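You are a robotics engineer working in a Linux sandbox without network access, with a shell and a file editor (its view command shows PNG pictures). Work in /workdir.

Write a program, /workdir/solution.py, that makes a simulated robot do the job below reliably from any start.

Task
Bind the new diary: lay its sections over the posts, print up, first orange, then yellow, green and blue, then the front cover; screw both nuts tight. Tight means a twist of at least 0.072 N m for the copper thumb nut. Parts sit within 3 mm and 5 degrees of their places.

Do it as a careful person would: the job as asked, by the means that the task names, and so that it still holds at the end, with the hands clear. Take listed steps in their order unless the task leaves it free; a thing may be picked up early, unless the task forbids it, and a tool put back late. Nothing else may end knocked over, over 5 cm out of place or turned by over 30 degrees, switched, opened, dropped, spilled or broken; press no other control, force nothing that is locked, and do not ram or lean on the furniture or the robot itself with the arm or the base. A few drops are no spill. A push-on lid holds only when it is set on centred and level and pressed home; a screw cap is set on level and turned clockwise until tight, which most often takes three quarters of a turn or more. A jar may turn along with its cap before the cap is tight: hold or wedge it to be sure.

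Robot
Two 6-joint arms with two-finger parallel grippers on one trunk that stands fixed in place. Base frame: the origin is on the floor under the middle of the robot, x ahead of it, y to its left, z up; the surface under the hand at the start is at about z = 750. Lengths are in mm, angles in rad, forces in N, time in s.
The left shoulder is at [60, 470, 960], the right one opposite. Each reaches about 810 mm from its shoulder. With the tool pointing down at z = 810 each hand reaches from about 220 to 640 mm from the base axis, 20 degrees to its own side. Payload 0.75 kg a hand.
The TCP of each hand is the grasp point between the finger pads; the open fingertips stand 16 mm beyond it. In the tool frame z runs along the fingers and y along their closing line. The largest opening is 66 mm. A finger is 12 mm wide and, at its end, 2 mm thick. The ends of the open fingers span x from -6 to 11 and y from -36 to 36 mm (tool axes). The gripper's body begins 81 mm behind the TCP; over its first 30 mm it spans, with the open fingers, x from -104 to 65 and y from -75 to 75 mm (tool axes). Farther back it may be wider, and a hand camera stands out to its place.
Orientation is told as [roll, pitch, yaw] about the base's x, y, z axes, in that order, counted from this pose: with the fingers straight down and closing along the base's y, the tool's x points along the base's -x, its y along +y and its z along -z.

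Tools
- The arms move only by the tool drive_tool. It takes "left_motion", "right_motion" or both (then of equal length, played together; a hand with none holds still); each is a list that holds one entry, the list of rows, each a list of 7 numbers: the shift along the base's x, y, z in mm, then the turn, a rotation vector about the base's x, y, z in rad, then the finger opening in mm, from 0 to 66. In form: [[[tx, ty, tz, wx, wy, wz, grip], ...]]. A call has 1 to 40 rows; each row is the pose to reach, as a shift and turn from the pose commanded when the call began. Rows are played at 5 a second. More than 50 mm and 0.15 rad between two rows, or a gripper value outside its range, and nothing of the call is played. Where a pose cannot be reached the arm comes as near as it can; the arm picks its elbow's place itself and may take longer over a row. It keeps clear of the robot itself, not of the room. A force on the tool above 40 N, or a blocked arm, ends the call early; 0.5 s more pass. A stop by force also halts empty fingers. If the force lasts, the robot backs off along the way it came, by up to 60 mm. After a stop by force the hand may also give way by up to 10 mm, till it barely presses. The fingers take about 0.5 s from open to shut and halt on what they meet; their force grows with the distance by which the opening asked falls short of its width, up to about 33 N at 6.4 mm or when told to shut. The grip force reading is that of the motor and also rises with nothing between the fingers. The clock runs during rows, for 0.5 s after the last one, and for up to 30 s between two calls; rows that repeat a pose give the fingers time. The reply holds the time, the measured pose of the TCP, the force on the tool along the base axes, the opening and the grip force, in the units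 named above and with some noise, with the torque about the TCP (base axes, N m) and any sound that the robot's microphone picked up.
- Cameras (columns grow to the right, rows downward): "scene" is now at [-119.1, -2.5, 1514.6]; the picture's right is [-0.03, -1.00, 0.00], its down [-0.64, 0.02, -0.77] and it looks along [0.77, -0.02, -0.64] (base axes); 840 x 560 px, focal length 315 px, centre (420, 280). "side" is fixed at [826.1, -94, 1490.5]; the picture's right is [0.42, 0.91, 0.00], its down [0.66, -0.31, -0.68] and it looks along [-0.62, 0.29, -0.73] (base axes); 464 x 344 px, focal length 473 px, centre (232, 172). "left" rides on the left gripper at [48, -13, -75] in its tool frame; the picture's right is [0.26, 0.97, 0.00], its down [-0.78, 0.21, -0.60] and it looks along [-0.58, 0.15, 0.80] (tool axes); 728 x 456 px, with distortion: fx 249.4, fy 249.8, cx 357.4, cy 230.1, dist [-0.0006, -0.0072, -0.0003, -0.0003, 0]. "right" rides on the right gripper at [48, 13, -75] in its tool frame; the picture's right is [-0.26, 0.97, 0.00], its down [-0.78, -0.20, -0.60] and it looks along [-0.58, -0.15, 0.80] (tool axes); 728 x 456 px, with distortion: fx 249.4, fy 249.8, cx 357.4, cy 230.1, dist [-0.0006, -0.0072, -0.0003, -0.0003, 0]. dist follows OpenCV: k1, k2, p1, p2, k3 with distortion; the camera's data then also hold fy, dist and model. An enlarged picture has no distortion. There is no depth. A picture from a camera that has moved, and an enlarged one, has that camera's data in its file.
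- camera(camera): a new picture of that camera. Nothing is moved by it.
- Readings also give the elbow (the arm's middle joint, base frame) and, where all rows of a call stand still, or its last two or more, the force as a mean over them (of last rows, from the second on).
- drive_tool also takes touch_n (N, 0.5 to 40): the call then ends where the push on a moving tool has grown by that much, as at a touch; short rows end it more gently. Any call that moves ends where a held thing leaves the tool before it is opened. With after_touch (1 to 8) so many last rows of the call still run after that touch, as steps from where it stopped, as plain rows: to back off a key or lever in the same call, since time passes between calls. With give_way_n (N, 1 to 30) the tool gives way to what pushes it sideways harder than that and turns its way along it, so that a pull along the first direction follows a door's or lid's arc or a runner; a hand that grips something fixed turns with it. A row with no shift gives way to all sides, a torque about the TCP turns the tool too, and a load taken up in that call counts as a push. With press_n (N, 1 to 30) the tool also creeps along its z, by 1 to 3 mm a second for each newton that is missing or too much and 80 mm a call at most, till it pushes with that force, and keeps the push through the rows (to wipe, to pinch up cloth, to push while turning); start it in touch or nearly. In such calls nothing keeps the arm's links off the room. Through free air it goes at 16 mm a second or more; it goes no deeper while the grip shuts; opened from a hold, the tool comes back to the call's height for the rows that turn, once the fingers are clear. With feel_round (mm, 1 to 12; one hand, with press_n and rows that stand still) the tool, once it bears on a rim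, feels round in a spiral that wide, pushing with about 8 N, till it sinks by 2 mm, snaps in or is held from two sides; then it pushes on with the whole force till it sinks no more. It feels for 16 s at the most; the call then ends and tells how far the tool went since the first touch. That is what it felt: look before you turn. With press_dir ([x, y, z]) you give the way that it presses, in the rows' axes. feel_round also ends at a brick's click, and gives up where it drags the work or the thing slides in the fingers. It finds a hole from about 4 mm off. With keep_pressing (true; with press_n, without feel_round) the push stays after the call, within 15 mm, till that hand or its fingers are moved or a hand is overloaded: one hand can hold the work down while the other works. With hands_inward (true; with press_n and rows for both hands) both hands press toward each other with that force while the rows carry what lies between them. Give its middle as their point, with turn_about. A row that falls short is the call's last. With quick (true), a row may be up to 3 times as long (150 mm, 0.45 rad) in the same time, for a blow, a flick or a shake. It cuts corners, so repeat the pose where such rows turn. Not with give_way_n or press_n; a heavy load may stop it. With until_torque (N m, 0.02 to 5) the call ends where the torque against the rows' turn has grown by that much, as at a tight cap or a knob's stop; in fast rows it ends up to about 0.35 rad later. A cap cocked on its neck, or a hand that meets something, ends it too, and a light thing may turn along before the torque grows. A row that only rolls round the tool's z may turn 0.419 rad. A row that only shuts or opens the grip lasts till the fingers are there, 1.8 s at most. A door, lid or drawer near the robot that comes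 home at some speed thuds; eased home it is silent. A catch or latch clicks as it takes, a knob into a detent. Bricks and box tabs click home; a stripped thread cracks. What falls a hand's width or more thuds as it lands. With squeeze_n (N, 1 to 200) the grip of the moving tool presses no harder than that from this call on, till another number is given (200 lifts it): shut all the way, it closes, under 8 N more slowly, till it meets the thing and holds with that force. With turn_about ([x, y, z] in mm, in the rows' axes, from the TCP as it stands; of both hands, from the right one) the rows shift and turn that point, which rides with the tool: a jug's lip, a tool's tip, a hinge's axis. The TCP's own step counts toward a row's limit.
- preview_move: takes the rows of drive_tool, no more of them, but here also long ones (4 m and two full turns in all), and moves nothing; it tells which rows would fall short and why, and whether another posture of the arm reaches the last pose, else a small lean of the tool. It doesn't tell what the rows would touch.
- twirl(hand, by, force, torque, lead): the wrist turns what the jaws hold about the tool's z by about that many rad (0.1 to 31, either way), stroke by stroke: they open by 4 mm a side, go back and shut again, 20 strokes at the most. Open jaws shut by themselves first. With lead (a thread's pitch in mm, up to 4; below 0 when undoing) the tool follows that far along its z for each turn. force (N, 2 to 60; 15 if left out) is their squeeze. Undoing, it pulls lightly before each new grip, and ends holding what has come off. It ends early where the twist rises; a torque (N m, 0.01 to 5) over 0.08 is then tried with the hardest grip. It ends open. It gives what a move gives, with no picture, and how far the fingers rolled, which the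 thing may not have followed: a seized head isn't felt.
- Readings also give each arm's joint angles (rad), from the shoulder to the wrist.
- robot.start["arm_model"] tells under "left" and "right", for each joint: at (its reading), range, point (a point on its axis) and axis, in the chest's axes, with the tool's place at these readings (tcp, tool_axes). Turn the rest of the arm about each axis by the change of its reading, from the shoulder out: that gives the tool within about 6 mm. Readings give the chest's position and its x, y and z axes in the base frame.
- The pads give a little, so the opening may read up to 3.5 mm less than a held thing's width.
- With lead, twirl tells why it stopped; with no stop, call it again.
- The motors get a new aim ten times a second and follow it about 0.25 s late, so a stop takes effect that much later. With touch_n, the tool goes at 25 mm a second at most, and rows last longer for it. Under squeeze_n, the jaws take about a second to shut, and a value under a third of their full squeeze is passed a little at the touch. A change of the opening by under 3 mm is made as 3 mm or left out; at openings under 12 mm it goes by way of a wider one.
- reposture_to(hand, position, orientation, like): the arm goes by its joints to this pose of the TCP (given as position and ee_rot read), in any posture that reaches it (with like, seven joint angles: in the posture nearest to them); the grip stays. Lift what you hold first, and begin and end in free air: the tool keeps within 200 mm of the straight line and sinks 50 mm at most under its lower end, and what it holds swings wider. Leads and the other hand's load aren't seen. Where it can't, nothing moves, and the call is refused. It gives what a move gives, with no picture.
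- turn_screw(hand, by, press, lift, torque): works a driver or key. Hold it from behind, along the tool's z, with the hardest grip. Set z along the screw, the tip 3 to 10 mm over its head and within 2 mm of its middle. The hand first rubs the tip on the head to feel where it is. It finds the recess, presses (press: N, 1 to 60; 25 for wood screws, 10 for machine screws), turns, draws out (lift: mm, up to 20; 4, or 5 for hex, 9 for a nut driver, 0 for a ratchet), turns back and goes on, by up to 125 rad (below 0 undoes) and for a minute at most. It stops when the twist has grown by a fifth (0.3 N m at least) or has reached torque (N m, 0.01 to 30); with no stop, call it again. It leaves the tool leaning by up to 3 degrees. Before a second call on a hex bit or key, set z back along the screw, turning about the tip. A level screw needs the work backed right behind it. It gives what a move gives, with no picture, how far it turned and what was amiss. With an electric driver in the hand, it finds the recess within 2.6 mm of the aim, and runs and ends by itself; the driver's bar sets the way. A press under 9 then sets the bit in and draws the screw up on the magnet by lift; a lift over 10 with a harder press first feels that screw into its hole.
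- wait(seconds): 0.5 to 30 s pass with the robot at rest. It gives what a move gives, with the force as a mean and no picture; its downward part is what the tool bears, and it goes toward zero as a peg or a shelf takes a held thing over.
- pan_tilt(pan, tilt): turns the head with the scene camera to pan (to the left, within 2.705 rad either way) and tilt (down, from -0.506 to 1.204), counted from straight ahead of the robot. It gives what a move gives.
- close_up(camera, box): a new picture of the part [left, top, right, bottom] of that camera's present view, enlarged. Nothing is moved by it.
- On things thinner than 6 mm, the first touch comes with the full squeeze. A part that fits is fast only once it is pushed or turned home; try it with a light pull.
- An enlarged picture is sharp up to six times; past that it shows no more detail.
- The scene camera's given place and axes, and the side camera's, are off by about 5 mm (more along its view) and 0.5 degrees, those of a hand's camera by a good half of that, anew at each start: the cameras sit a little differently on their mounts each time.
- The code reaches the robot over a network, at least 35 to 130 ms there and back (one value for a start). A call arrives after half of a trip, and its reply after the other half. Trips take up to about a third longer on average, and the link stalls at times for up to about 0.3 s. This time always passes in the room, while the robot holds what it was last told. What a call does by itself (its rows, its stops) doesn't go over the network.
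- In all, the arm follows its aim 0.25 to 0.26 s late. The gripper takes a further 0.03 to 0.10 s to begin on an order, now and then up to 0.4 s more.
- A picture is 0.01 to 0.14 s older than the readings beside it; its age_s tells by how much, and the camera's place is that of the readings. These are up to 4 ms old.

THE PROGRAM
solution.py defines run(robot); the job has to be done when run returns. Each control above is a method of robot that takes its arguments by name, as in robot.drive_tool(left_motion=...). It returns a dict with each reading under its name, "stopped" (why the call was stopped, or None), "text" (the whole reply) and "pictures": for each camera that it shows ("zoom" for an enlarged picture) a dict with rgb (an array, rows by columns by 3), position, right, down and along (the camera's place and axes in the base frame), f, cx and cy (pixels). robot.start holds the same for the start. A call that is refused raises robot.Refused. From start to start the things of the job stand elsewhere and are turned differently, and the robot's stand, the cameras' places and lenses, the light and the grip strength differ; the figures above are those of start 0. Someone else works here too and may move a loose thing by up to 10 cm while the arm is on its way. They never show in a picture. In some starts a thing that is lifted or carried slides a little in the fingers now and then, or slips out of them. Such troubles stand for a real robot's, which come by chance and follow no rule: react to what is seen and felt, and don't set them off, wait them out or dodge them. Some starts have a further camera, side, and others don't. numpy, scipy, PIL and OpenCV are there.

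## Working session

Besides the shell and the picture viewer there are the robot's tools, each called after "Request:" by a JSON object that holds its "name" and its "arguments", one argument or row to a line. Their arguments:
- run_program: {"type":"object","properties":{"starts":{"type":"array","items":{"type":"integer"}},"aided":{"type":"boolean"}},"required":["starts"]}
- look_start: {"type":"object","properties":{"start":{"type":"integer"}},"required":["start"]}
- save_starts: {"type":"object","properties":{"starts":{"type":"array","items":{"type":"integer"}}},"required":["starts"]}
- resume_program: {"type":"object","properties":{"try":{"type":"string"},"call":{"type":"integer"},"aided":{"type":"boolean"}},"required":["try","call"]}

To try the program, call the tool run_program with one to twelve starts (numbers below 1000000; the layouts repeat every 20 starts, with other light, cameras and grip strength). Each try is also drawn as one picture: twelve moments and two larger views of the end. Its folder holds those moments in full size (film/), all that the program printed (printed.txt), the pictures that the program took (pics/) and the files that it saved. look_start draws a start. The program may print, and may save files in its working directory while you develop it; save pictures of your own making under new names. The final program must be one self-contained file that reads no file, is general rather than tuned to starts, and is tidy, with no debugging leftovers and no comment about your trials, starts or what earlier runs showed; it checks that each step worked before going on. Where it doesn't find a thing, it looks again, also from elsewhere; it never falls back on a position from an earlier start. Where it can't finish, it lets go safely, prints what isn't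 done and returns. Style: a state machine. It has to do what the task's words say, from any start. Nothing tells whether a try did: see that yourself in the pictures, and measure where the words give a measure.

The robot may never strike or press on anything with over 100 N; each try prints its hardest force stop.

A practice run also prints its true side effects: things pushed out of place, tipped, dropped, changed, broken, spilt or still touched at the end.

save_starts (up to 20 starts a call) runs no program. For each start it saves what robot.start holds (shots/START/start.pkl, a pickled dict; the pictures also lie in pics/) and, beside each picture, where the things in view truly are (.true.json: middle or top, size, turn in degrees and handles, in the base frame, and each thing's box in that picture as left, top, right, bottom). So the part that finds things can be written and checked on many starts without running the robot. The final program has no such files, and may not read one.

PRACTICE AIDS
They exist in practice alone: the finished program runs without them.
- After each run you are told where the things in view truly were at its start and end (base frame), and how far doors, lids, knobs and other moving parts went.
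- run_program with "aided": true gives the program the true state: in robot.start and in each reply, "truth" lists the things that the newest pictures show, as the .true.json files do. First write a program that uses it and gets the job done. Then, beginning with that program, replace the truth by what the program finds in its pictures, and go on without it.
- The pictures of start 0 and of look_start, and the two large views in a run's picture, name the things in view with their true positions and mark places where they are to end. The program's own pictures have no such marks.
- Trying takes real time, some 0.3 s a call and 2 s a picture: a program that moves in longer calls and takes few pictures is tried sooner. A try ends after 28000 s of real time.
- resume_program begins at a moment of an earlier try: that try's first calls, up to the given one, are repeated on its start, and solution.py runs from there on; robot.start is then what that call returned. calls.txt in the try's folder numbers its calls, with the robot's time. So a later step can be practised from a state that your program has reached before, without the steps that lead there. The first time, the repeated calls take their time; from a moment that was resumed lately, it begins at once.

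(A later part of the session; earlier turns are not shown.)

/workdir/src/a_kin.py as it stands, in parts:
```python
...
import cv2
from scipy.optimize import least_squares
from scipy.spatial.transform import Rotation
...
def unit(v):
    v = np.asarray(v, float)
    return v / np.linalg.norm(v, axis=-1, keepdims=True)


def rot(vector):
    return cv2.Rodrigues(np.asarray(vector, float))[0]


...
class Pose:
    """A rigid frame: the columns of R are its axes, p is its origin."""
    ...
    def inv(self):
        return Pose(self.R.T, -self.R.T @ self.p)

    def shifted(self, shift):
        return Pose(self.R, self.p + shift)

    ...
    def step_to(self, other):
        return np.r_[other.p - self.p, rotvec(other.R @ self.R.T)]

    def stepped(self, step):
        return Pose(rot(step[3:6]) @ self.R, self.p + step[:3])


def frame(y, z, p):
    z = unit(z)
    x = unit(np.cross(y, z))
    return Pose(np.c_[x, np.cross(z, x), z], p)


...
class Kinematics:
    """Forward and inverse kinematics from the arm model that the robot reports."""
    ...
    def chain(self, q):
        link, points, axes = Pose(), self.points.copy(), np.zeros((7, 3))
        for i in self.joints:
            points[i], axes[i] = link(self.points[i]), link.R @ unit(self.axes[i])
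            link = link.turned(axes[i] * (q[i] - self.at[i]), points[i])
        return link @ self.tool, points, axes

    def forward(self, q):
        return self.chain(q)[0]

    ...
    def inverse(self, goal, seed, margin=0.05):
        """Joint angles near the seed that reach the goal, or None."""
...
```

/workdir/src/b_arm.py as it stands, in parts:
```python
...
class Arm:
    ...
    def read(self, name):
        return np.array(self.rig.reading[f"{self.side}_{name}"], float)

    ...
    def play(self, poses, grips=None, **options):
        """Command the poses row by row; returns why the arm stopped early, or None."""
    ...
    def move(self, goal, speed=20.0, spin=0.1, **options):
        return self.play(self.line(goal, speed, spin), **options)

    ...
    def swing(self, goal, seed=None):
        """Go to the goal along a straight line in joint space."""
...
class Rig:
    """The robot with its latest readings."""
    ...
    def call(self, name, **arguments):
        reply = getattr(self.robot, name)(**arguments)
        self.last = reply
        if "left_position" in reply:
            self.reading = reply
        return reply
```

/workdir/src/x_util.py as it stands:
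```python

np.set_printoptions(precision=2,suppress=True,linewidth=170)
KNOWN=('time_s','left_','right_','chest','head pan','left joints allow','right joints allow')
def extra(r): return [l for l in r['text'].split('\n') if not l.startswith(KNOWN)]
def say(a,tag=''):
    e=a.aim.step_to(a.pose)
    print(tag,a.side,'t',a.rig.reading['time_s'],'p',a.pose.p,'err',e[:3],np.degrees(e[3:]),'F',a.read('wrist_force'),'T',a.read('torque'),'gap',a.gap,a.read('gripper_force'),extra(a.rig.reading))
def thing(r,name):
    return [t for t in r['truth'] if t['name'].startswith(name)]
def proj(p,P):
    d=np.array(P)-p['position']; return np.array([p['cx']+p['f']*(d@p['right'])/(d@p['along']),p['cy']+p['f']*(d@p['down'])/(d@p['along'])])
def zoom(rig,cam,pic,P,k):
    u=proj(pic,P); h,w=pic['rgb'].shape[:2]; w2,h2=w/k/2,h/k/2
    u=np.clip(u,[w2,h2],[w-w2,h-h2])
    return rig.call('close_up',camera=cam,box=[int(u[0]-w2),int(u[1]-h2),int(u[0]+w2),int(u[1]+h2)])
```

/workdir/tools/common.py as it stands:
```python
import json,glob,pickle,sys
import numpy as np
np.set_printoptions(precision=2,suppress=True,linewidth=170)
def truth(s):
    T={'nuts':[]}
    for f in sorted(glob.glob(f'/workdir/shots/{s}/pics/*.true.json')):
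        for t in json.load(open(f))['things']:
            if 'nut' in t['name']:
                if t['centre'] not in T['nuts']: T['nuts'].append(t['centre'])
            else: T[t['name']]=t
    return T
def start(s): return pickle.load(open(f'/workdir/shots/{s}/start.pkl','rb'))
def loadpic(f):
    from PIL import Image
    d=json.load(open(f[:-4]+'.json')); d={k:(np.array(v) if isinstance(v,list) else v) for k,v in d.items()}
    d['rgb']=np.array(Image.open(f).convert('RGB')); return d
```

View /workdir/tmp/m.png

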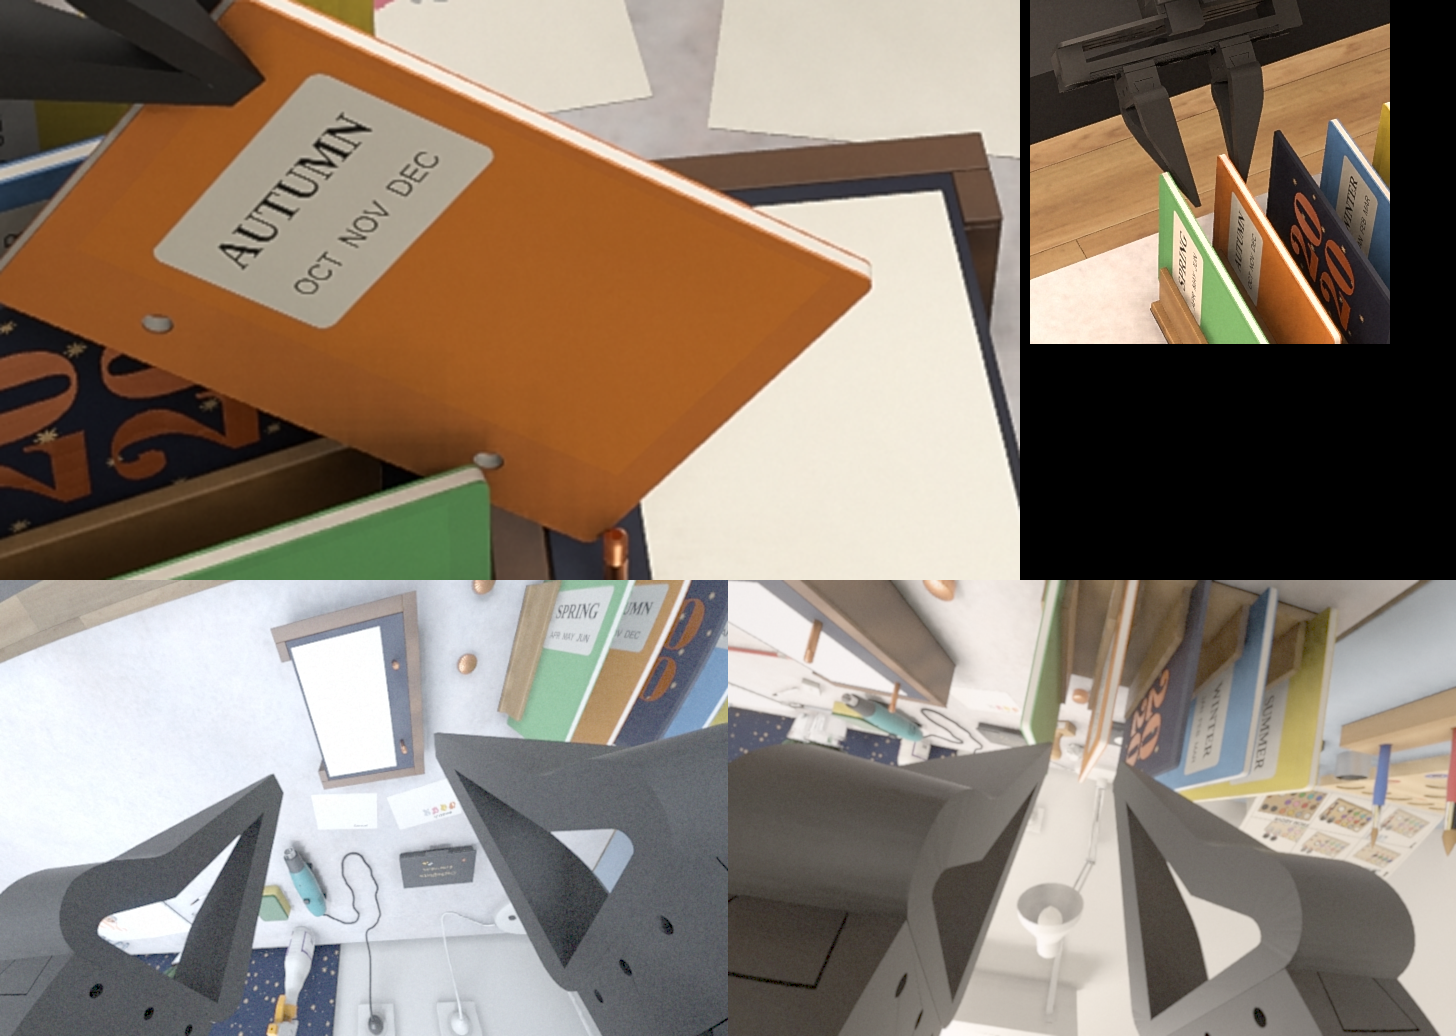

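```bash
cd /workdir; sed -i 's/^from scipy.optimize import least_squares/from scipy.spatial import ConvexHull/' src/a_kin.py
cat > src/c_cam.py <<'E'


# ---------------------------------------------------------------- pictures

def ramp(values, low, high):
    return np.clip((values - low) / (high - low), 0, 1)


def sample(image, pixels):
    grid = np.asarray(pixels, np.float32)
    flat = cv2.remap(image, grid.reshape(-1, grid.shape[-2], 2), None, cv2.INTER_LINEAR,
                     borderMode=cv2.BORDER_REPLICATE)
    return flat.reshape(grid.shape[:-1] + image.shape[2:])


def colour_cast(rgb):
    """The tint of a camera, taken from the bright, nearly grey parts of a picture."""
    pixels = rgb[::3, ::3].reshape(-1, 3).astype(float)
    pixels = pixels[(pixels.max(1) < 248) & (pixels.min(1) > 0.7 * pixels.max(1))]
    if len(pixels) < 100:
        return np.ones(3)
    bright = np.median(pixels[pixels.min(1) >= 0.7 * np.percentile(pixels.min(1), 97)], axis=0)
    return bright / bright.mean()


class View:
    """A picture with its pinhole camera; `pose` has x right, y down and z along the view."""

    def __init__(self, picture, cast=None):
        self.f, self.centre = float(picture["f"]), np.array([picture["cx"], picture["cy"]]) - 0.5
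        self.pose = frame(picture["down"], picture["along"], picture["position"])
        self.rgb = np.ascontiguousarray(picture["rgb"], np.uint8)
        if "dist" in picture:
            ideal = np.array([[self.f, 0, self.centre[0]], [0, self.f, self.centre[1]], [0, 0, 1]])
            real = ideal.copy()
            real[1, 1] = picture["fy"]
            self.rgb = cv2.undistort(self.rgb, real, np.array(picture["dist"], float), None, ideal)
        self.size = np.array(self.rgb.shape[1::-1])
        cast = colour_cast(self.rgb) if cast is None else cast
        self.smooth = cv2.GaussianBlur(self.rgb.astype(np.float32), (0, 0), 0.8)
        self.hue, self.chroma, value = cv2.split(
            cv2.cvtColor(self.smooth / cast.astype(np.float32), cv2.COLOR_RGB2HSV))
        self.value = value / max(np.percentile(value[::4, ::4], 95), 120)
        self.masks = {}

    def project(self, points):
        local = self.pose.inv()(points)
        return self.centre + self.f * local[..., :2] / np.maximum(local[..., 2:], 1e-3)

    def shows(self, pixels, border=4):
        return np.all((pixels > border) & (pixels < self.size - 1 - border), axis=-1)

    def rays(self, pixels):
        flat = (np.asarray(pixels, float) - self.centre) / self.f
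        return unit(np.concatenate([flat, np.ones_like(flat[..., :1])], -1) @ self.pose.R.T)

    def on_level(self, pixels, height):
        rays = self.rays(pixels)
        return self.pose.p + rays * (height - self.pose.p[2]) / rays[..., 2:]

    def mask(self, colour, blur=0.0):
        """How much each pixel looks like the named colour, from 0 to 1."""
        if (colour, blur) not in self.masks:
            if blur:
                mask = cv2.GaussianBlur(self.mask(colour), (0, 0), blur)
            else:
                (hue, sure, out), chroma, value = PALETTE[colour]
                mask = ramp(np.abs((self.hue - hue + 180) % 360 - 180), out, sure)
                for channel, (a, b, c, d) in ((self.chroma, chroma), (self.value, value)):
                    mask = mask * ramp(channel, a, b) * ramp(channel, d, c)
            self.masks[colour, blur] = mask.astype(np.float32)
        return self.masks[colour, blur]


# Hue (middle, sure within, out beyond), then saturation and brightness (from, full, full, to).
PALETTE = {
    "white": ((0, 181, 182), (-1, 0, 0.2, 0.33), (0.35, 0.55, 8, 9)),
    "orange": ((24, 9, 15), (0.5, 0.66, 1, 2), (0.12, 0.22, 8, 9)),
    "yellow": ((53, 10, 17), (0.35, 0.55, 1, 2), (0.12, 0.22, 8, 9)),
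    "green": ((115, 32, 45), (0.18, 0.3, 1, 2), (0.12, 0.22, 8, 9)),
    "blue": ((211, 10, 18), (0.3, 0.45, 1, 2), (0.2, 0.32, 8, 9)),
    "navy": ((235, 25, 70), (0.08, 0.2, 1, 2), (-1, 0, 0.38, 0.5)),
    "brown": ((20, 16, 30), (0.14, 0.26, 0.6, 0.75), (-1, 0, 0.6, 0.85)),
    "wood": ((30, 10, 18), (0.3, 0.45, 0.75, 0.9), (-1, 0, 0.8, 1.0)),
    "copper": ((20, 12, 20), (0.25, 0.42, 1, 2), (0.1, 0.2, 8, 9)),
    "black": ((0, 181, 182), (-1, 0, 0.45, 0.7), (-1, 0, 0.28, 0.42)),
}


# ---------------------------------------------------------------- fitting shapes to pictures

class Solid:
    """A convex piece of one colour; only traced pieces give edges to fit, all of them hide others."""

    def __init__(self, corners, colour, traced=True):
        self.corners, self.colour, self.traced = np.array(corners, float), colour, traced
        hull = ConvexHull(self.corners)
        self.faces = hull.equations
        self.planes = np.unique(self.faces.round(6), axis=0)
        self.edges = np.array([(a, b, *np.delete(hull.simplices[a], k))
                               for a in range(len(self.faces)) for k, b in enumerate(hull.neighbors[a]) if a < b])

    def distance(self, eye, rays):
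        """How far each ray travels before it meets the piece."""
        slope = rays @ self.planes[:, :3].T
        slope[np.abs(slope) < 1e-9] = 1e-9
        reach = -(self.planes[:, :3] @ eye + self.planes[:, 3]) / slope
        enter, leave = np.where(slope < 0, reach, 0).max(1), np.where(slope > 0, reach, np.inf).min(1)
        return np.where((enter < leave) & (enter > 0), enter, np.inf)

    def silhouette(self, eye):
        """Close points along the outline seen from the eye, with their tangents and inward normals."""
        facing = self.faces[:, :3] @ eye + self.faces[:, 3] > 0
        rows = [np.zeros((0, 9))]
        for _, _, i, j in self.edges[facing[self.edges[:, 0]] != facing[self.edges[:, 1]]]:
            a, b = self.corners[i], self.corners[j]
            length = np.linalg.norm(b - a)
            inward = unit(np.cross(a - eye, b - a))
            inward *= np.sign(inward @ (self.corners.mean(0) - a))
            trim = min(3.0, 0.15 * length)
            along = np.arange(trim, length - trim, 0.25)[:, None] / length
            rows.append(np.c_[a + along * (b - a), np.tile(np.r_[(b - a) / length, inward], (len(along), 1))])
        return np.split(np.vstack(rows), 3, axis=1)


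def first_hit(view, pixels, bodies):
    """Distance and colour of the nearest modelled piece behind each pixel."""
    rays = view.rays(pixels)
    nearest, colours = np.full(len(rays), np.inf), np.full(len(rays), "", "U8")
    for solids, pose in bodies:
        eye, local = pose.inv()(view.pose.p), rays @ pose.R
        for solid in solids:
            distance = solid.distance(eye, local)
            colours[distance < nearest] = solid.colour
            nearest = np.minimum(nearest, distance)
    return nearest, colours


class Outline:
    """The colour borders that a body at a given pose shows in one view."""

    def __init__(self, view, solids, pose, others, spacing):
        self.view = view
        rows, colours = [np.zeros((0, 7))], []
        for solid in (s for s in solids if s.traced):
            points, tangents, inward = solid.silhouette(pose.inv()(view.pose.p))
            pixels = view.project(pose(points))
            run = view.project(pose(points + 0.25 * tangents)) - pixels
            length = np.linalg.norm(run, axis=1) * view.shows(pixels)
            keep = np.diff(np.cumsum(length) // spacing, prepend=0) > 0
            normals = unit(run[keep] @ [[0, 1], [-1, 0]])
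            side = view.project(pose(points[keep] + 0.25 * inward[keep])) - pixels[keep]
            normals *= np.sign(np.sum(normals * side, axis=1, keepdims=True))
            rows.append(np.c_[points[keep], pixels[keep], normals])
            colours += [solid.colour] * keep.sum()
        points, pixels, normals = np.split(np.vstack(rows), [3, 5], axis=1)
        colours, bodies = np.array(colours, "U8"), [(solids, pose), *others]
        reach = np.linalg.norm(pose(points) - view.pose.p, axis=1)
        (_, inner), (depth, edge), (_, near), (_, far) = (
            first_hit(view, pixels + step * normals, bodies) for step in (2.5, 0.2, -0.2, -2.5))
        keep = (inner == colours) & (edge == colours) & (depth > reach - 4) & (near != colours) & (far != colours)
        self.points, self.normals, self.colours = points[keep], normals[keep], colours[keep]
        self.plain = (near == far)[keep]

    def slopes(self, pose):
        """Pixels of inward movement of each point for a small step of the body."""
        world = pose(self.points)
        here = self.view.project(world)
        shift = np.stack([np.sum((self.view.project(world + 0.01 * axis) - here) * self.normals, axis=1) / 0.01
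                          for axis in (X, Y, Z)], axis=1)
        return np.c_[shift, np.cross(world - pose.p, shift)]

    def lookup(self, pixels, blur=0.0):
        """Each point's own colour mask at pixels[..., point, :]."""
        values = np.zeros(pixels.shape[:-1], np.float32)
        for colour in set(self.colours):
            own = self.colours == colour
            values[..., own] = sample(self.view.mask(colour, blur), pixels[..., own, :])
        return values

    def contrast(self, turns, shifts, scale):
        """Summed colour step across the outline, for each of many poses."""
        pixels = self.view.project(self.points @ turns.transpose(0, 2, 1) + shifts[:, None])
        step = scale * self.normals
        return (self.lookup(pixels + step, 0.6 * scale) - self.lookup(pixels - step, 0.6 * scale)).sum(1)

    def measure(self, pose, width):
        """Inward offset of the picture's edge from each point, and how clear that edge is."""
        if not len(self.points):
            return np.zeros(0), np.zeros(0)
        offsets = np.arange(-width - 2, width + 2.1, 0.5)
        pixels = self.view.project(pose(self.points)) + offsets[:, None, None] * self.normals
        colour, mask = sample(self.view.smooth, pixels), self.lookup(pixels)
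        slope = np.linalg.norm(colour[6:-2] - colour[2:-6], axis=-1)
        step, offsets = np.maximum(mask[8:] - mask[:-8], 0), offsets[4:-4]
        peaks = (slope[1:-1] >= slope[:-2]) & (slope[1:-1] > slope[2:])
        merit = peaks * np.sqrt(slope[1:-1]) * step[1:-1] / (1 + (offsets[1:-1, None] / width) ** 2)
        best, each = merit.argmax(0) + 1, np.arange(len(self.points))
        a, b, c = slope[best - 1, each], slope[best, each], slope[best + 1, each]
        fine = np.clip(0.25 * (c - a) / np.maximum(2 * b - a - c, 1e-3), -0.5, 0.5)
        return offsets[best] + fine, (merit.max(0) > 0) * ramp(step[best, each], 0.08, 0.4) * ramp(b, 4, 16)


def spread(shift, turn, lever=(0, 0, 0)):
    """Covariance of a pose: shifts in mm, and turns in degrees about a point `lever` short of the origin."""
    modes = np.zeros((6, 6))
    modes[:3, :3] = np.eye(3) * shift
    modes[3:, 3:] = np.eye(3) * np.radians(turn)
    modes[3:, :3] = np.cross(modes[3:, 3:], lever)
    return modes.T @ modes + np.diag([1e-4] * 3 + [1e-8] * 3)


class Fit:
    """The pose of a body that best explains its edges in the views, near a guess with a known spread."""

    def __init__(self, views, solids, guess, prior, others=(), spacing=5.0):
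        self.views, self.solids, self.others, self.spacing = views, solids, others, spacing
        self.guess, self.stiffness = guess, np.linalg.inv(prior)
        self.pose, self.quality, self.support, self.covariance = guess, 0.0, 0.0, prior
        results = [self.refine(pose) for pose in self.search(prior)]
        if results:
            _, self.pose, self.quality, self.support, self.covariance = max(results, key=lambda r: r[0])

    def outlines(self, pose, thinning=1.0):
        return [Outline(view, self.solids, pose, self.others, self.spacing * thinning) for view in self.views]

    def search(self, prior):
        """Coarse to fine random search on blurred colour masks; returns the best few distinct poses."""
        random = np.random.default_rng(0)
        outlines = self.outlines(self.guess)
        thinning = max(1.0, sum(len(o.points) for o in outlines) / 160)
        slopes = np.vstack([o.slopes(self.guess) for o in outlines])
        if len(slopes) < 6:
            return []
        metric = slopes.T @ slopes / len(slopes)
        roam = np.sqrt(np.trace(metric @ prior))
        kept, scatter = np.zeros((1, 6)), 1.5 * prior
        for scale in [s for s in (12.0, 8.0, 5.0, 5.0, 3.0, 3.0, 2.0) if s < max(0.6 * roam, 2.5)]:
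            steps = np.vstack([kept, kept[random.integers(len(kept), size=1800)]
                               + random.standard_normal((1800, 6)) @ np.linalg.cholesky(scatter).T])
            turns = Rotation.from_rotvec(steps[:, 3:]).as_matrix() @ self.guess.R
            outlines = self.outlines(self.guess.stepped(kept[0]), thinning)
            score = sum(o.contrast(turns, self.guess.p + steps[:, :3], scale) for o in outlines)
            score = score / max(sum(len(o.points) for o in outlines), 1)
            steps = steps[np.argsort(0.002 * np.sum(steps @ self.stiffness * steps, axis=1) - score)]
            kept = []
            while len(steps) and len(kept) < 16:
                kept.append(steps[0])
                apart = steps - steps[0]
                steps = steps[np.sum(apart @ metric * apart, axis=1) > (0.8 * scale) ** 2]
            kept, scatter = np.array(kept), np.linalg.inv(4 * self.stiffness + 8 * metric / scale ** 2)
        return [self.guess.stepped(step) for step in kept[:2]]

    def refine(self, pose):
        """Robust least squares on the edges, to a fraction of a pixel."""
        for width in (5.0, 3.0, 2.5):
            outlines = self.outlines(pose)
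            slopes = np.vstack([o.slopes(pose) for o in outlines])
            offsets, clear = np.hstack([o.measure(pose, width) for o in outlines])
            trust = clear * np.where(np.hstack([o.plain for o in outlines]), 1.0, 0.3)
            away, step = self.guess.step_to(pose), np.zeros(6)
            for tolerance in (width, 1.5, 1.0, 0.7, 0.7):
                weight = 0.5 * trust / (1 + ((offsets - slopes @ step) / tolerance) ** 2) ** 2
                normal = slopes.T @ (weight[:, None] * slopes) + self.stiffness
                step = np.linalg.solve(normal, slopes.T @ (weight * offsets) - self.stiffness @ away)
            pose = pose.stepped(step)
        support = np.sum(clear * ramp(np.abs(offsets - slopes @ step), 1.6, 0.8))
        away = self.guess.step_to(pose)
        quality = support / max(len(offsets), 6)
        return quality - 0.002 * away @ self.stiffness @ away, pose, quality, support, np.linalg.inv(normal)
E
cat > src/d_shapes.py <<'E'


# ---------------------------------------------------------------- shapes
# Parts and cradle: x towards the head of the page, y towards the spine, z out of the print.

def box(xs, ys, zs, colour, traced=True):
    return Solid([(x, y, z) for x in xs for y in ys for z in zs], colour, traced)


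def round_solid(rings, colour, centre=(0, 0), traced=True):
    angles = np.arange(24) * np.pi / 12
    return Solid([(centre[0] + r * np.cos(a), centre[1] + r * np.sin(a), z) for r, z in rings for a in angles],
                 colour, traced)


POSTS = np.array([[-40.0, 42.5, 29.0], [40.0, 42.5, 29.0]])
CRADLE_HEIGHT = 53.0
CRADLE = [
    box((-70, 70), (-51, 33), (0, 0.2), "white"),
    box((-76, 76), (-54.5, 54.5), (-3, 0), "navy", traced=False),
    box((-88.5, 88.5), (55, 67), (-53, 0), "brown"),
    box((-76.5, 76.5), (-25, 55), (-53, -3), "brown", traced=False),
    *(box((76.5 * s, 88.5 * s), (-65, 55), (-53, 0), "brown") for s in (-1, 1)),
    *(box((60 * s, 76.5 * s), (-65, -55), (-53, 0), "brown") for s in (-1, 1)),
    *(box((60 * s, 76.5 * s), (-55, -25), (-53, -3), "brown", traced=False) for s in (-1, 1)),
    *(round_solid([(2.5, 0), (2.5, 28), (1.5, 29)], "copper", post[:2], traced=False) for post in POSTS),
]
E
cat >> tools/common.py <<'E'
def draw(view,solids,pose,others=(),k=2,img=None,crop=True,spacing=5.0,Outline=None):
    import cv2
    o=Outline(view,solids,pose,others,spacing)
    off,cl=o.measure(pose,2.5)
    im=cv2.resize(view.rgb,None,fx=k,fy=k,interpolation=cv2.INTER_CUBIC) if img is None else img
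    u=view.project(pose(o.points))
    for p,d,c in zip(u,off,cl):
        col=(0,255,0) if c>0.3 and abs(d)<1 else (255,0,255) if c>0.3 else (255,0,0)
        cv2.circle(im,tuple(np.round(((p+.5)*k-.5)*16).astype(int)),20,col,-1,cv2.LINE_AA,4)
    if crop and len(u):
        a=np.maximum((u.min(0)-25)*k,0).astype(int); b=((u.max(0)+25)*k).astype(int); im=im[a[1]:b[1],a[0]:b[0]]
    return im
def sheet(ims,cols,w,h,out='/workdir/tmp/m.png',labels=None):
    import cv2
    rows=(len(ims)+cols-1)//cols; M=np.zeros((rows*h,cols*w,3),np.uint8)
    for i,im in enumerate(ims):
        k=min(w/im.shape[1],h/im.shape[0]); im=cv2.resize(im,(int(im.shape[1]*k),int(im.shape[0]*k)),interpolation=cv2.INTER_AREA if k<1 else cv2.INTER_CUBIC)
        y,x=i//cols*h,i%cols*w; M[y:y+im.shape[0],x:x+im.shape[1]]=im
        if labels: cv2.putText(M,str(labels[i]),(x+2,y+12),0,0.42,(255,0,255),1,cv2.LINE_AA)
    cv2.imwrite(out,M[:,:,::-1])
E
cat > tmp/v4.py <<'E'
import sys,time; sys.path.insert(0,'tools')
from common import *
for f in ['a_kin','c_cam','d_shapes']: exec(open(f'src/{f}.py').read())
ims=[];out=[]
for s,c in ((0,[405,-47]),(8,[355,-47])):
    log=pickle.load(open(f'runs/005_start{s}/log.pkl','rb'))
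    C=Pose(None,[*c,803])
    for i,l in enumerate(log):
        if l['cam']=='scene2': continue
        v=View(l['pic']); t=time.time()
        pr=spread(5,0.6,C.p-v.pose.p) if 'scene' in l['cam'] else spread(5,3,C.p-v.pose.p)
        f=Fit([v],CRADLE,C,pr)
        cam=C@f.pose.inv()@v.pose
        e=v.pose.step_to(cam)
        if i%3==0 or f.quality<0.6: print(s,i,l['cam'],'q %.2f n %d'%(f.quality,f.support),e[:3],np.degrees(e[3:]),'%.2fs'%(time.time()-t))
        out.append((s,l['cam'],l.get('rd'),(v.pose.R,v.pose.p),(cam.R,cam.p),f.quality,(f.pose.R,f.pose.p),f.covariance,l.get('aim')))
        if i in(0,3,9,21): ims.append(draw(v,CRADLE,f.pose,Outline=Outline))
sheet(ims,4,390,390); pickle.dump(out,open('tmp/cal.pkl','wb'))
E
python3 tmp/v4.py
```

```text
0 0 scene q 0.94 n 389 [-4.76  2.29  2.16] [-0.24  0.05  0.58] 0.33s
0 3 left q 0.71 n 181 [ -4.86 -10.16  -0.6 ] [ 0.17 -2.45 -2.19] 0.26s
0 6 left q 0.67 n 183 [-0.77 -6.4  -9.87] [ 2.67 -1.19 -0.51] 0.28s
0 9 left q 0.78 n 243 [ 1.65 -4.45 -4.8 ] [ 1.5  -2.42 -1.27] 0.29s
0 12 left q 0.76 n 250 [ 2.15 -5.88 -6.82] [ 3.16 -0.88 -1.45] 0.29s
0 15 left q 0.69 n 195 [-0.25 -6.92 -9.86] [ 2.78 -1.31 -0.45] 0.28s
0 18 left q 0.66 n 207 [ 1.56 -5.76 -6.42] [ 2.73 -1.68 -1.24] 0.28s
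0 21 right q 0.98 n 228 [1.52 3.46 0.28] [ 0.54 -0.04 -4.1 ] 0.28s
0 24 right q 0.92 n 250 [-3.95  7.08  0.43] [ 2.92 -0.49 -3.16] 0.29s
0 27 right q 0.96 n 310 [-4.12  7.14 -1.55] [ 2.48 -0.99 -3.23] 0.28s
0 30 right q 0.97 n 284 [-1.08  5.28  1.13] [ 3.48 -0.11 -2.44] 0.27s
0 33 right q 0.95 n 246 [1.37 3.71 0.2 ] [ 1.07 -0.17 -4.1 ] 0.27s
8 0 scene q 0.90 n 422 [ 6.16 -0.16 -5.87] [-0.46  0.07 -0.26] 0.30s
8 3 left q 0.85 n 216 [-0.71 -4.06  3.04] [ 0.61 -0.13 -1.19] 0.25s
8 6 left q 0.87 n 235 [ 1.35  1.38 -3.13] [ 0.32 -1.01 -0.36] 0.24s
8 9 left q 0.84 n 250 [1.75 1.36 0.97] [ 0.89 -0.95 -0.59] 0.25s
8 12 left q 0.84 n 268 [ 1.31  1.34 -1.3 ] [ 0.87 -0.98 -0.53] 0.27s
8 15 left q 0.83 n 227 [ 1.34  0.53 -1.76] [ 0.66 -0.98 -0.43] 0.27s
8 18 left q 0.73 n 222 [1.3  0.78 0.29] [ 1.22 -1.02 -0.55] 0.29s
8 21 right q 0.98 n 217 [ 1.56 -3.    2.54] [ 1.99  0.62 -0.2 ] 0.27s
8 24 right q 0.95 n 246 [ 3.29 -3.87 -0.84] [ 0.68  1.72 -0.19] 0.28s
8 27 right q 0.89 n 289 [ 3.5  -4.88 -0.2 ] [0.83 1.83 0.02] 0.28s
8 30 right q 0.98 n 279 [ 1.79 -4.44  0.27] [-0.63  1.83 -0.34] 0.28s
8 33 right q 0.97 n 241 [ 1.32 -3.13  2.18] [ 1.62  0.95 -0.29] 0.28s
```

View /workdir/tmp/m.png

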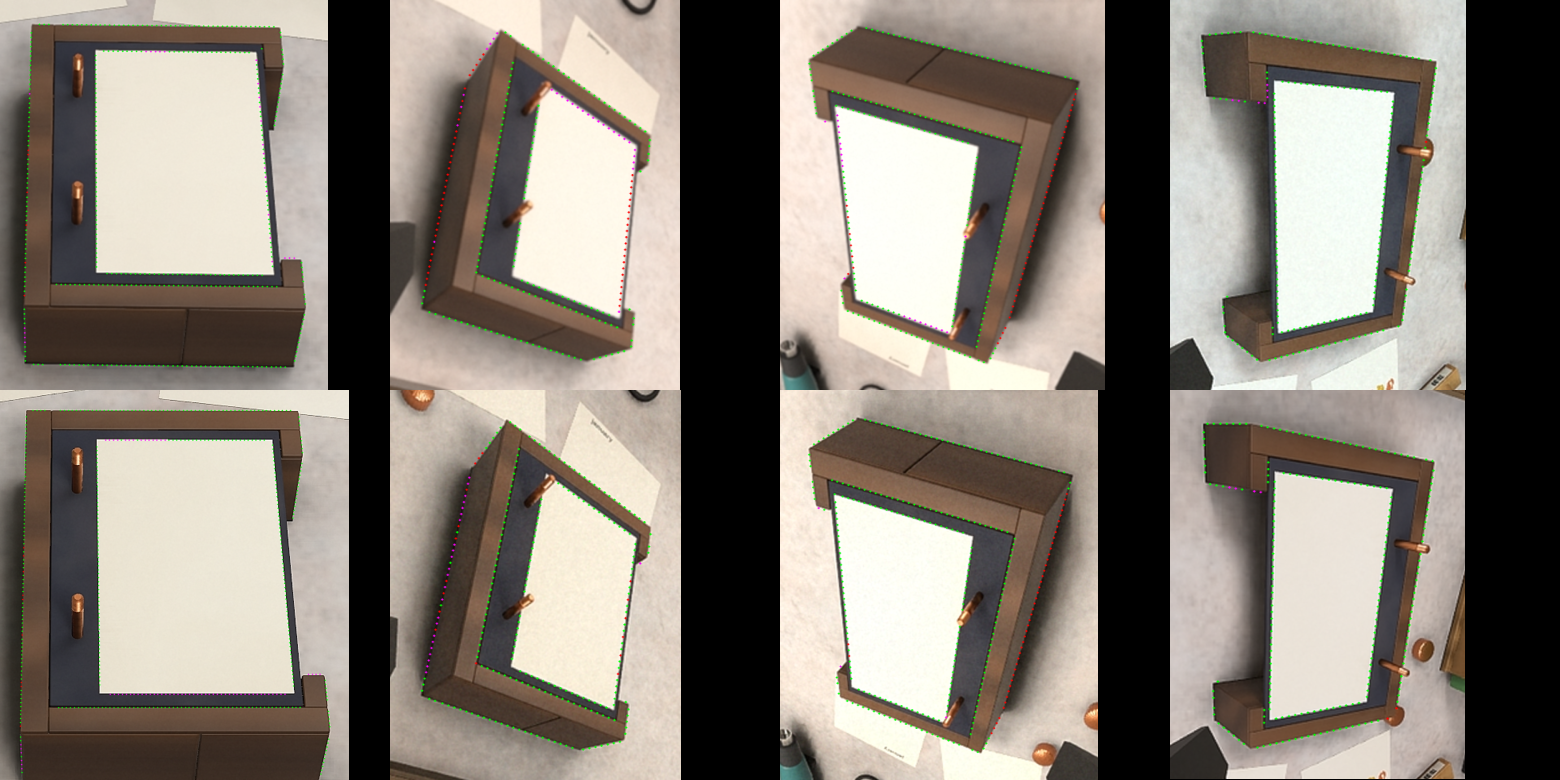

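```bash
cd /workdir; python3 - <<'E'
s=open('src/c_cam.py').read()
s=s.replace("""        self.smooth = cv2.GaussianBlur(self.rgb.astype(np.float32), (0, 0), 0.8)
        self.hue, self.chroma, value = cv2.split(
            cv2.cvtColor(self.smooth / cast.astype(np.float32), cv2.COLOR_RGB2HSV))
""","""        self.light = cv2.GaussianBlur((self.rgb / np.float32(255)) ** GAMMA, (0, 0), 0.7)
        smooth = cv2.GaussianBlur(self.rgb / cast.astype(np.float32), (0, 0), 0.8)
        self.hue, self.chroma, value = cv2.split(cv2.cvtColor(smooth, cv2.COLOR_RGB2HSV))
""")
s=s.replace("""        colour, mask = sample(self.view.smooth, pixels), self.lookup(pixels)
        slope = np.linalg.norm(colour[6:-2] - colour[2:-6], axis=-1)
""","""        light, mask = sample(self.view.light, pixels), self.lookup(pixels)
        light *= 255 / GAMMA * (light.mean(0) + 0.004) ** (1 / GAMMA - 1)
        slope = np.linalg.norm(light[6:-2] - light[2:-6], axis=-1)
""")
s=s.replace("def ramp(","GAMMA = 2.2\n\n\ndef ramp(",1)
open('src/c_cam.py','w').write(s)
E
cat > tmp/v5.py <<'E'
import sys,time; sys.path.insert(0,'tools')
from common import *
for f in ['a_kin','c_cam','d_shapes']: exec(open(f'src/{f}.py').read())
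from collections import defaultdict
for GAMMA in (1.0,2.2):
  print('gamma',GAMMA)
  for s,c in ((0,[405,-47]),(8,[355,-47])):
    log=pickle.load(open(f'runs/005_start{s}/log.pkl','rb'))
    C=Pose(None,[*c,803]); R=defaultdict(lambda:defaultdict(list))
    for i,l in enumerate(log):
        if l['cam'] in('scene2','scene3') or (i>2 and i%2): continue
        v=View(l['pic'])
        f=Fit([v],CRADLE,C,spread(5,0.6 if i==0 else 3,C.p-v.pose.p))
        o=Outline(v,CRADLE,f.pose,(),3); d,cl=o.measure(f.pose,3); d=d*np.linalg.norm(f.pose(o.points)-v.pose.p,axis=1)/v.f
        for p,col,a,b in zip(o.points,o.colours,d,cl):
            if b<0.4: continue
            if col=='white': k='wx' if abs(p[0])>69.9 else 'wy+' if p[1]>0 else 'wy-'
            else: k='bot' if p[2]<-52.9 else 'vert' if p[2]<-0.01 else 'ox' if abs(p[0])>88.4 else 'oy+' if p[1]>66.9 else 'oy-' if p[1]<-64.9 else 'ix' if abs(abs(p[0])-76.5)<.01 else 'iy+' if p[1]>54 else 'notch' if abs(abs(p[0])-60)<.01 else 'o'
            R[l['cam']][k].append(a)
    for cam in R: print(s,cam,' '.join('%s %.2f'%(k,np.median(x)) for k,x in sorted(R[cam].items())))
E
python3 tmp/v5.py; python3 tmp/v4.py >/dev/null
cat > tmp/v6.py <<'E'
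import sys,time; sys.path.insert(0,'tools')
from common import *
for f in ['a_kin']: exec(open(f'src/{f}.py').read())
from scipy.optimize import least_squares
out=pickle.load(open('tmp/cal.pkl','rb'))
for s in (0,8):
  d=start(s)
  for h in('left','right'):
    K=Kinematics(d['arm_model'][h],Pose(None,[0,0,960]))
    D=[o for o in out if o[0]==s and o[1]==h]
    def res(x,show=False,grav=True):
        r=[]
        for o in D:
            q=np.array(o[2][h+'_joint angles']); cam=Pose(*o[3]); true=Pose(*o[4])
            T,P,A=K.chain(q); m=T.inv()@cam
            tau=np.zeros(7)
            for j,(mass,pt) in {2:(0.8,(P[1]+P[3])/2),3:(0.7,(P[3]+P[5])/2),6:(0.8,T([-10,0,-120]))}.items():
                for i in range(j+1): tau[i]+=np.cross(pt-P[i],[0,0,-9.81*mass])@A[i]/1000
            dq=np.zeros(7); dq[K.joints]=np.radians(x[:6]); dq[[1,3,4,5]]+=np.radians(x[12:16])*tau[[1,3,4,5]]*grav
            pred=K.forward(q+dq)@Pose(rot(np.radians(x[9:12]))@m.R,m.p+x[6:9])
            c=np.array(o[6][1]); cl=cam.inv()(c)
            e=np.r_[true(cl)-pred(cl),np.degrees(pred.step_to(true)[3:])]
            if show: print('   ',q,e)
            r+=list(e*[1,1,1,3,3,3])
        return np.r_[r,x*0.2]
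    for g in (False,True):
        x=least_squares(res,np.zeros(16),kwargs=dict(grav=g)).x
        r=res(x,grav=g)[:-16].reshape(-1,6)/[1,1,1,3,3,3]
        print(s,h,'off',x[:6],'mount',x[6:12],'flex',x[12:],'rms',np.sqrt((r**2).mean(0)))
    if s==0 and h=='right': res(x,True)
E
python3 tmp/v6.py
```

```text
gamma 1.0
0 scene bot 0.06 ix 0.15 notch 0.68 ox 0.22 oy+ 0.05 oy- -0.07 vert 0.16 wx 0.04 wy+ -0.15 wy- -0.43
0 left bot -0.46 ix 0.11 iy+ 0.05 notch 1.00 ox 0.15 oy+ 0.00 oy- 0.70 vert 1.11 wx -0.36 wy+ 0.02 wy- -0.10
0 right bot 0.04 ix 0.18 notch 0.49 o 0.70 ox 0.16 oy+ 0.07 oy- 0.07 vert 0.54 wx -0.14 wy+ -0.22 wy- -0.12
8 scene ix 0.04 notch 0.41 ox 0.09 oy+ 0.05 oy- 0.03 vert 0.27 wx 0.44 wy+ -0.07 wy- -0.09
8 left bot -0.27 ix 0.19 iy+ 0.08 notch 0.76 ox 0.18 oy+ -0.00 oy- 0.55 vert 1.07 wx -0.20 wy+ 0.15 wy- -0.11
8 right bot 0.00 ix 0.21 notch 0.47 o 0.65 ox 0.10 oy+ 0.11 oy- 0.06 vert 0.36 wx -0.19 wy+ -0.18 wy- -0.05
gamma 2.2
0 scene bot 0.06 ix 0.14 notch 0.63 ox 0.23 oy+ 0.05 oy- -0.02 vert 0.16 wx 0.09 wy+ -0.14 wy- -0.25
0 left bot -0.51 ix 0.12 iy+ 0.15 notch 0.66 ox 0.10 oy+ -0.00 oy- 0.34 vert 0.89 wx -0.15 wy+ 0.20 wy- -0.10
0 right bot 0.03 ix 0.18 notch 0.46 o 0.79 ox 0.14 oy+ 0.04 oy- 0.03 vert 0.44 wx -0.08 wy+ -0.12 wy- -0.09
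8 scene ix 0.07 notch 0.65 ox 0.10 oy+ 0.06 oy- 0.11 vert 0.31 wx 0.19 wy+ -0.15 wy- -0.14
8 left bot -0.01 ix 0.39 iy+ 0.13 notch 0.78 ox 0.09 oy+ -0.03 oy- 0.46 vert 0.87 wx -0.13 wy+ 0.19 wy- -0.06
8 right bot 0.00 ix 0.21 notch 0.49 o 0.67 ox 0.09 oy+ 0.09 oy- 0.05 vert 0.34 wx -0.14 wy+ -0.13 wy- -0.03
0 left off [ 0.83  0.46 -0.19 -2.72 -0.25  0.78] mount [-2.38  0.03  3.66 -0.29 -0.12  0.39] flex [0. 0. 0. 0.] rms [0.46 0.47 0.4  0.26 0.28 0.13]
0 left off [ 0.84  0.73 -0.7  -2.76 -0.28  0.71] mount [-2.23 -0.03  2.94 -0.3  -0.11  0.31] flex [-0.02  0.14 -0.36 -0.18] rms [0.5  0.43 0.34 0.26 0.26 0.14]
0 right off [ 0.34 -0.51  0.77  0.73 -2.56  1.52] mount [-2.32 -0.32 -0.93  0.12 -0.25  1.8 ] flex [0. 0. 0. 0.] rms [0.58 0.78 1.05 0.15 0.21 0.14]
0 right off [ 0.37 -1.51 -0.5   0.69 -2.51  1.76] mount [-3.07 -0.61  0.69  0.11 -0.18  1.62] flex [ 0.11  0.44  0.69 -0.26] rms [0.28 0.38 0.39 0.21 0.11 0.08]
    [ 0.93  0.61  0.    0.98 -0.09  1.56 -0.81] [-0.57 -0.56 -0.61  0.19 -0.15 -0.1 ]
    [ 1.13  0.23  0.    1.59 -0.3   1.07  1.12] [-0.12  0.19  0.19 -0.1   0.02 -0.08]
    [ 0.4   0.09  0.    1.78  0.69  1.2  -0.26] [ 0.28 -0.79  0.24  0.22 -0.18 -0.02]
    [0.8  0.42 0.   1.28 0.16 1.22 2.13] [-0.48 -0.57 -0.58  0.44 -0.08 -0.01]
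    [ 0.68 -0.16  0.    2.09  0.49  0.76 -0.06] [-0.24  0.51 -0.1  -0.    0.04  0.06]
    [ 0.83  0.17  0.    1.6   0.04  1.1  -0.97] [ 0.04  0.23 -0.05  0.03 -0.08 -0.07]
    [0.72 0.03 0.   1.9  0.41 0.83 0.26] [ 0.02  0.37 -0.76  0.18 -0.15 -0.  ]
    [ 1.04 -0.11  0.    1.9  -0.11  0.91  1.  ] [ 0.02  0.32  0.1  -0.14  0.06 -0.02]
    [ 0.86  0.55  0.    1.11  0.04  1.44 -0.69] [-0.59 -0.21 -0.09  0.22 -0.21 -0.04]
    [ 0.82  0.04  0.    1.76  0.03  0.97 -1.22] [ 0.21  0.07  0.22 -0.05  0.02 -0.04]
    [ 1.09 -0.04  0.    1.93 -0.25  0.8   1.03] [-0.1   0.22 -0.06 -0.19  0.06 -0.  ]
    [ 1.13  0.28  0.    1.43 -0.27  1.27  0.76] [ 0.17 -0.03 -0.02 -0.03  0.01 -0.11]
    [ 0.45  0.14  0.    1.72  0.65  1.19 -0.1 ] [ 0.17 -0.57  0.33  0.23 -0.16 -0.  ]
    [ 1.11 -0.1   0.    2.09 -0.56  0.72 -0.69] [-0.1   0.04  0.17 -0.43  0.   -0.08]
    [ 0.54  0.11  0.    1.79  0.6   1.06 -0.04] [ 0.02 -0.14 -0.36  0.18 -0.17 -0.02]
    [ 1.35  0.5   0.    1.18 -0.59  1.6  -0.21] [-0.22  0.23  0.82 -0.08 -0.04 -0.26]
8 left off [ 0.1   0.07  0.06 -0.56 -0.08 -0.51] mount [-1.17  1.   -1.19 -0.4  -0.39  0.1 ] flex [0. 0. 0. 0.] rms [0.24 0.37 0.26 0.24 0.18 0.09]
8 left off [ 0.09  0.12  0.16 -0.56 -0.1  -0.55] mount [-1.05  0.99 -1.45 -0.41 -0.39  0.08] flex [-0.   -0.04 -0.17 -0.  ] rms [0.23 0.32 0.26 0.23 0.19 0.09]
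8 right off [-1.08 -0.06 -0.2   2.16  1.01 -1.55] mount [ 1.21 -1.32  1.3   0.13 -0.12  0.15] flex [0. 0. 0. 0.] rms [0.26 0.21 0.24 0.13 0.14 0.08]
8 right off [-1.09  0.09  0.43  2.18  0.85 -1.47] mount [ 1.37 -1.36  0.37  0.15 -0.08  0.04] flex [-0.01 -0.17 -0.63 -0.04] rms [0.14 0.17 0.13 0.09 0.1  0.04]
```

```bash
cd /workdir; cat > tmp/e3.py <<'E'
import pickle
def run(robot):
    rig=Rig(robot); L,R=rig.left,rig.right; s=robot.start
    c=np.array(thing(s,'back cover')[0]['centre']); c[2]=900
    a=np.radians(25)
    g=Pose(None,c)@frame(Z,[np.sin(a),np.cos(a),0],[-10,-44,0])
    q=R.kin.inverse(g,[0.6,0.4,0,2,1.5,1,-1]); print(q)
    R.move(R.aim.shifted([0,-50,30]))
    R.swing(g.shifted(Z*60),q); R.move(g); log=[]
    def rec(tag):
        qc=R.kin.inverse(R.aim,R.joints,0); qm=R.kin.inverse(R.pose,R.joints,0)
        log.append((tag,rig.reading['time_s'],qc,qm,R.aim.step_to(R.pose),R.read('wrist_force')))
    rec('arrive')
    for i in range(4): rig.call('wait',seconds=1); rec('wait')
    for i in range(2): R.play([R.aim]*3); rec('hold')
    q0=R.kin.inverse(R.aim,R.joints,0)
    d=np.array([1,1,0,1,1,1,1])*0.003
    for k in [1,2,3,4,5,6,7,8,9,10,11,12,11,10,9,8,7,6,5,4,3,2,1,0]:
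        R.play([R.kin.forward(q0+d*k)]*2); rec('step')
    for i in range(2): rig.call('wait',seconds=3); rec('wait')
    for rep in range(4):
        q1=q0+d*(rep*1.0)
        amp=np.array([0.016,0.016,0,0.022,0.03,0.03,0.03])
        R.play([R.kin.forward(q1+amp*(1-k/10)*(-1)**k) for k in range(11) for _ in range(2)]); rec('dither')
    pickle.dump(log,open('log.pkl','wb'))
E
cat src/a_kin.py src/b_arm.py src/c_cam.py src/x_util.py tmp/e3.py > solution.py
```

```text
(no output)
```

Request:
{"name": "run_program", "arguments": {
  "starts": [0],
  "aided": true
}}

```text
start 0: the program ran to its end; ended at 74 s after 40 calls; force stops 0; side effects: none; picture: runs/006_start0/film.png
truly, at the start (base frame, mm): orange diary section middle [389.0, 193.0, 810.0], turned -93.0 degrees; yellow diary section middle [394.0, 307.0, 810.0], turned -93.0 degrees; green diary section middle [387.0, 155.0, 810.0], turned -93.0 degrees; blue diary section middle [392.0, 269.0, 810.0], turned -93.0 degrees; front cover middle [390.0, 231.0, 812.0], turned 87.0 degrees; copper thumb nut middle [494.0, 171.0, 755.0], turned -21.0 degrees; copper thumb nut middle [372.0, 65.0, 755.0], turned -143.0 degrees; back cover middle [405.0, -47.0, 816.0], turned -90.0 degrees; binding cradle middle [405.0, -46.0, 776.0], turned -90.0 degrees; letter sorter middle [390.0, 231.0, 770.0], turned -93.0 degrees; red travel brush middle [377.0, 498.0, 811.0], turned -90.0 degrees; blue travel brush middle [433.0, 498.0, 811.0], turned -90.0 degrees; january card middle [574.0, -105.0, 750.0], turned -98.0 degrees; ink pad lid middle [584.0, 250.0, 765.0], turned to -0.0 degrees (shut 0.0, open 175.0); swatch card middle [582.0, 25.0, 750.0], turned -79.0 degrees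; ink pad middle [585.0, 250.0, 756.0], turned -90.0 degrees
truly, at the end (base frame, mm): orange diary section middle [389.0, 193.0, 810.0], turned -93.0 degrees; yellow diary section middle [394.0, 307.0, 810.0], turned -93.0 degrees; green diary section middle [387.0, 155.0, 810.0], turned -93.0 degrees; blue diary section middle [392.0, 269.0, 810.0], turned -93.0 degrees; front cover middle [390.0, 231.0, 812.0], turned 87.0 degrees; copper thumb nut middle [494.0, 171.0, 755.0], turned -21.0 degrees; copper thumb nut middle [372.0, 65.0, 755.0], turned -143.0 degrees; back cover middle [405.0, -47.0, 816.0], turned -90.0 degrees; binding cradle middle [405.0, -46.0, 776.0], turned -90.0 degrees; january card middle [574.0, -105.0, 750.0], turned -98.0 degrees; swatch card middle [582.0, 25.0, 750.0], turned -79.0 degrees; letter sorter middle [390.0, 231.0, 770.0], turned -93.0 degrees; pencil middle [555.0, -320.0, 754.0], turned -87.0 degrees; red travel brush middle [377.0, 498.0, 811.0], turned -90.0 degrees; blue travel brush middle [433.0, 498.0, 811.0], turned -90.0 degrees; rubber stamp middle [610.0, 140.0, 781.0], turned -59.0 degrees
truly, parts that move: ink pad lid turns from 0 (shut) to 175 (open) degrees: -0 at the start, -0 to -0 on the way, -0 at the end
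[ 0.67  0.57  0.    2.21  2.65  1.25 -1.4 ]
```

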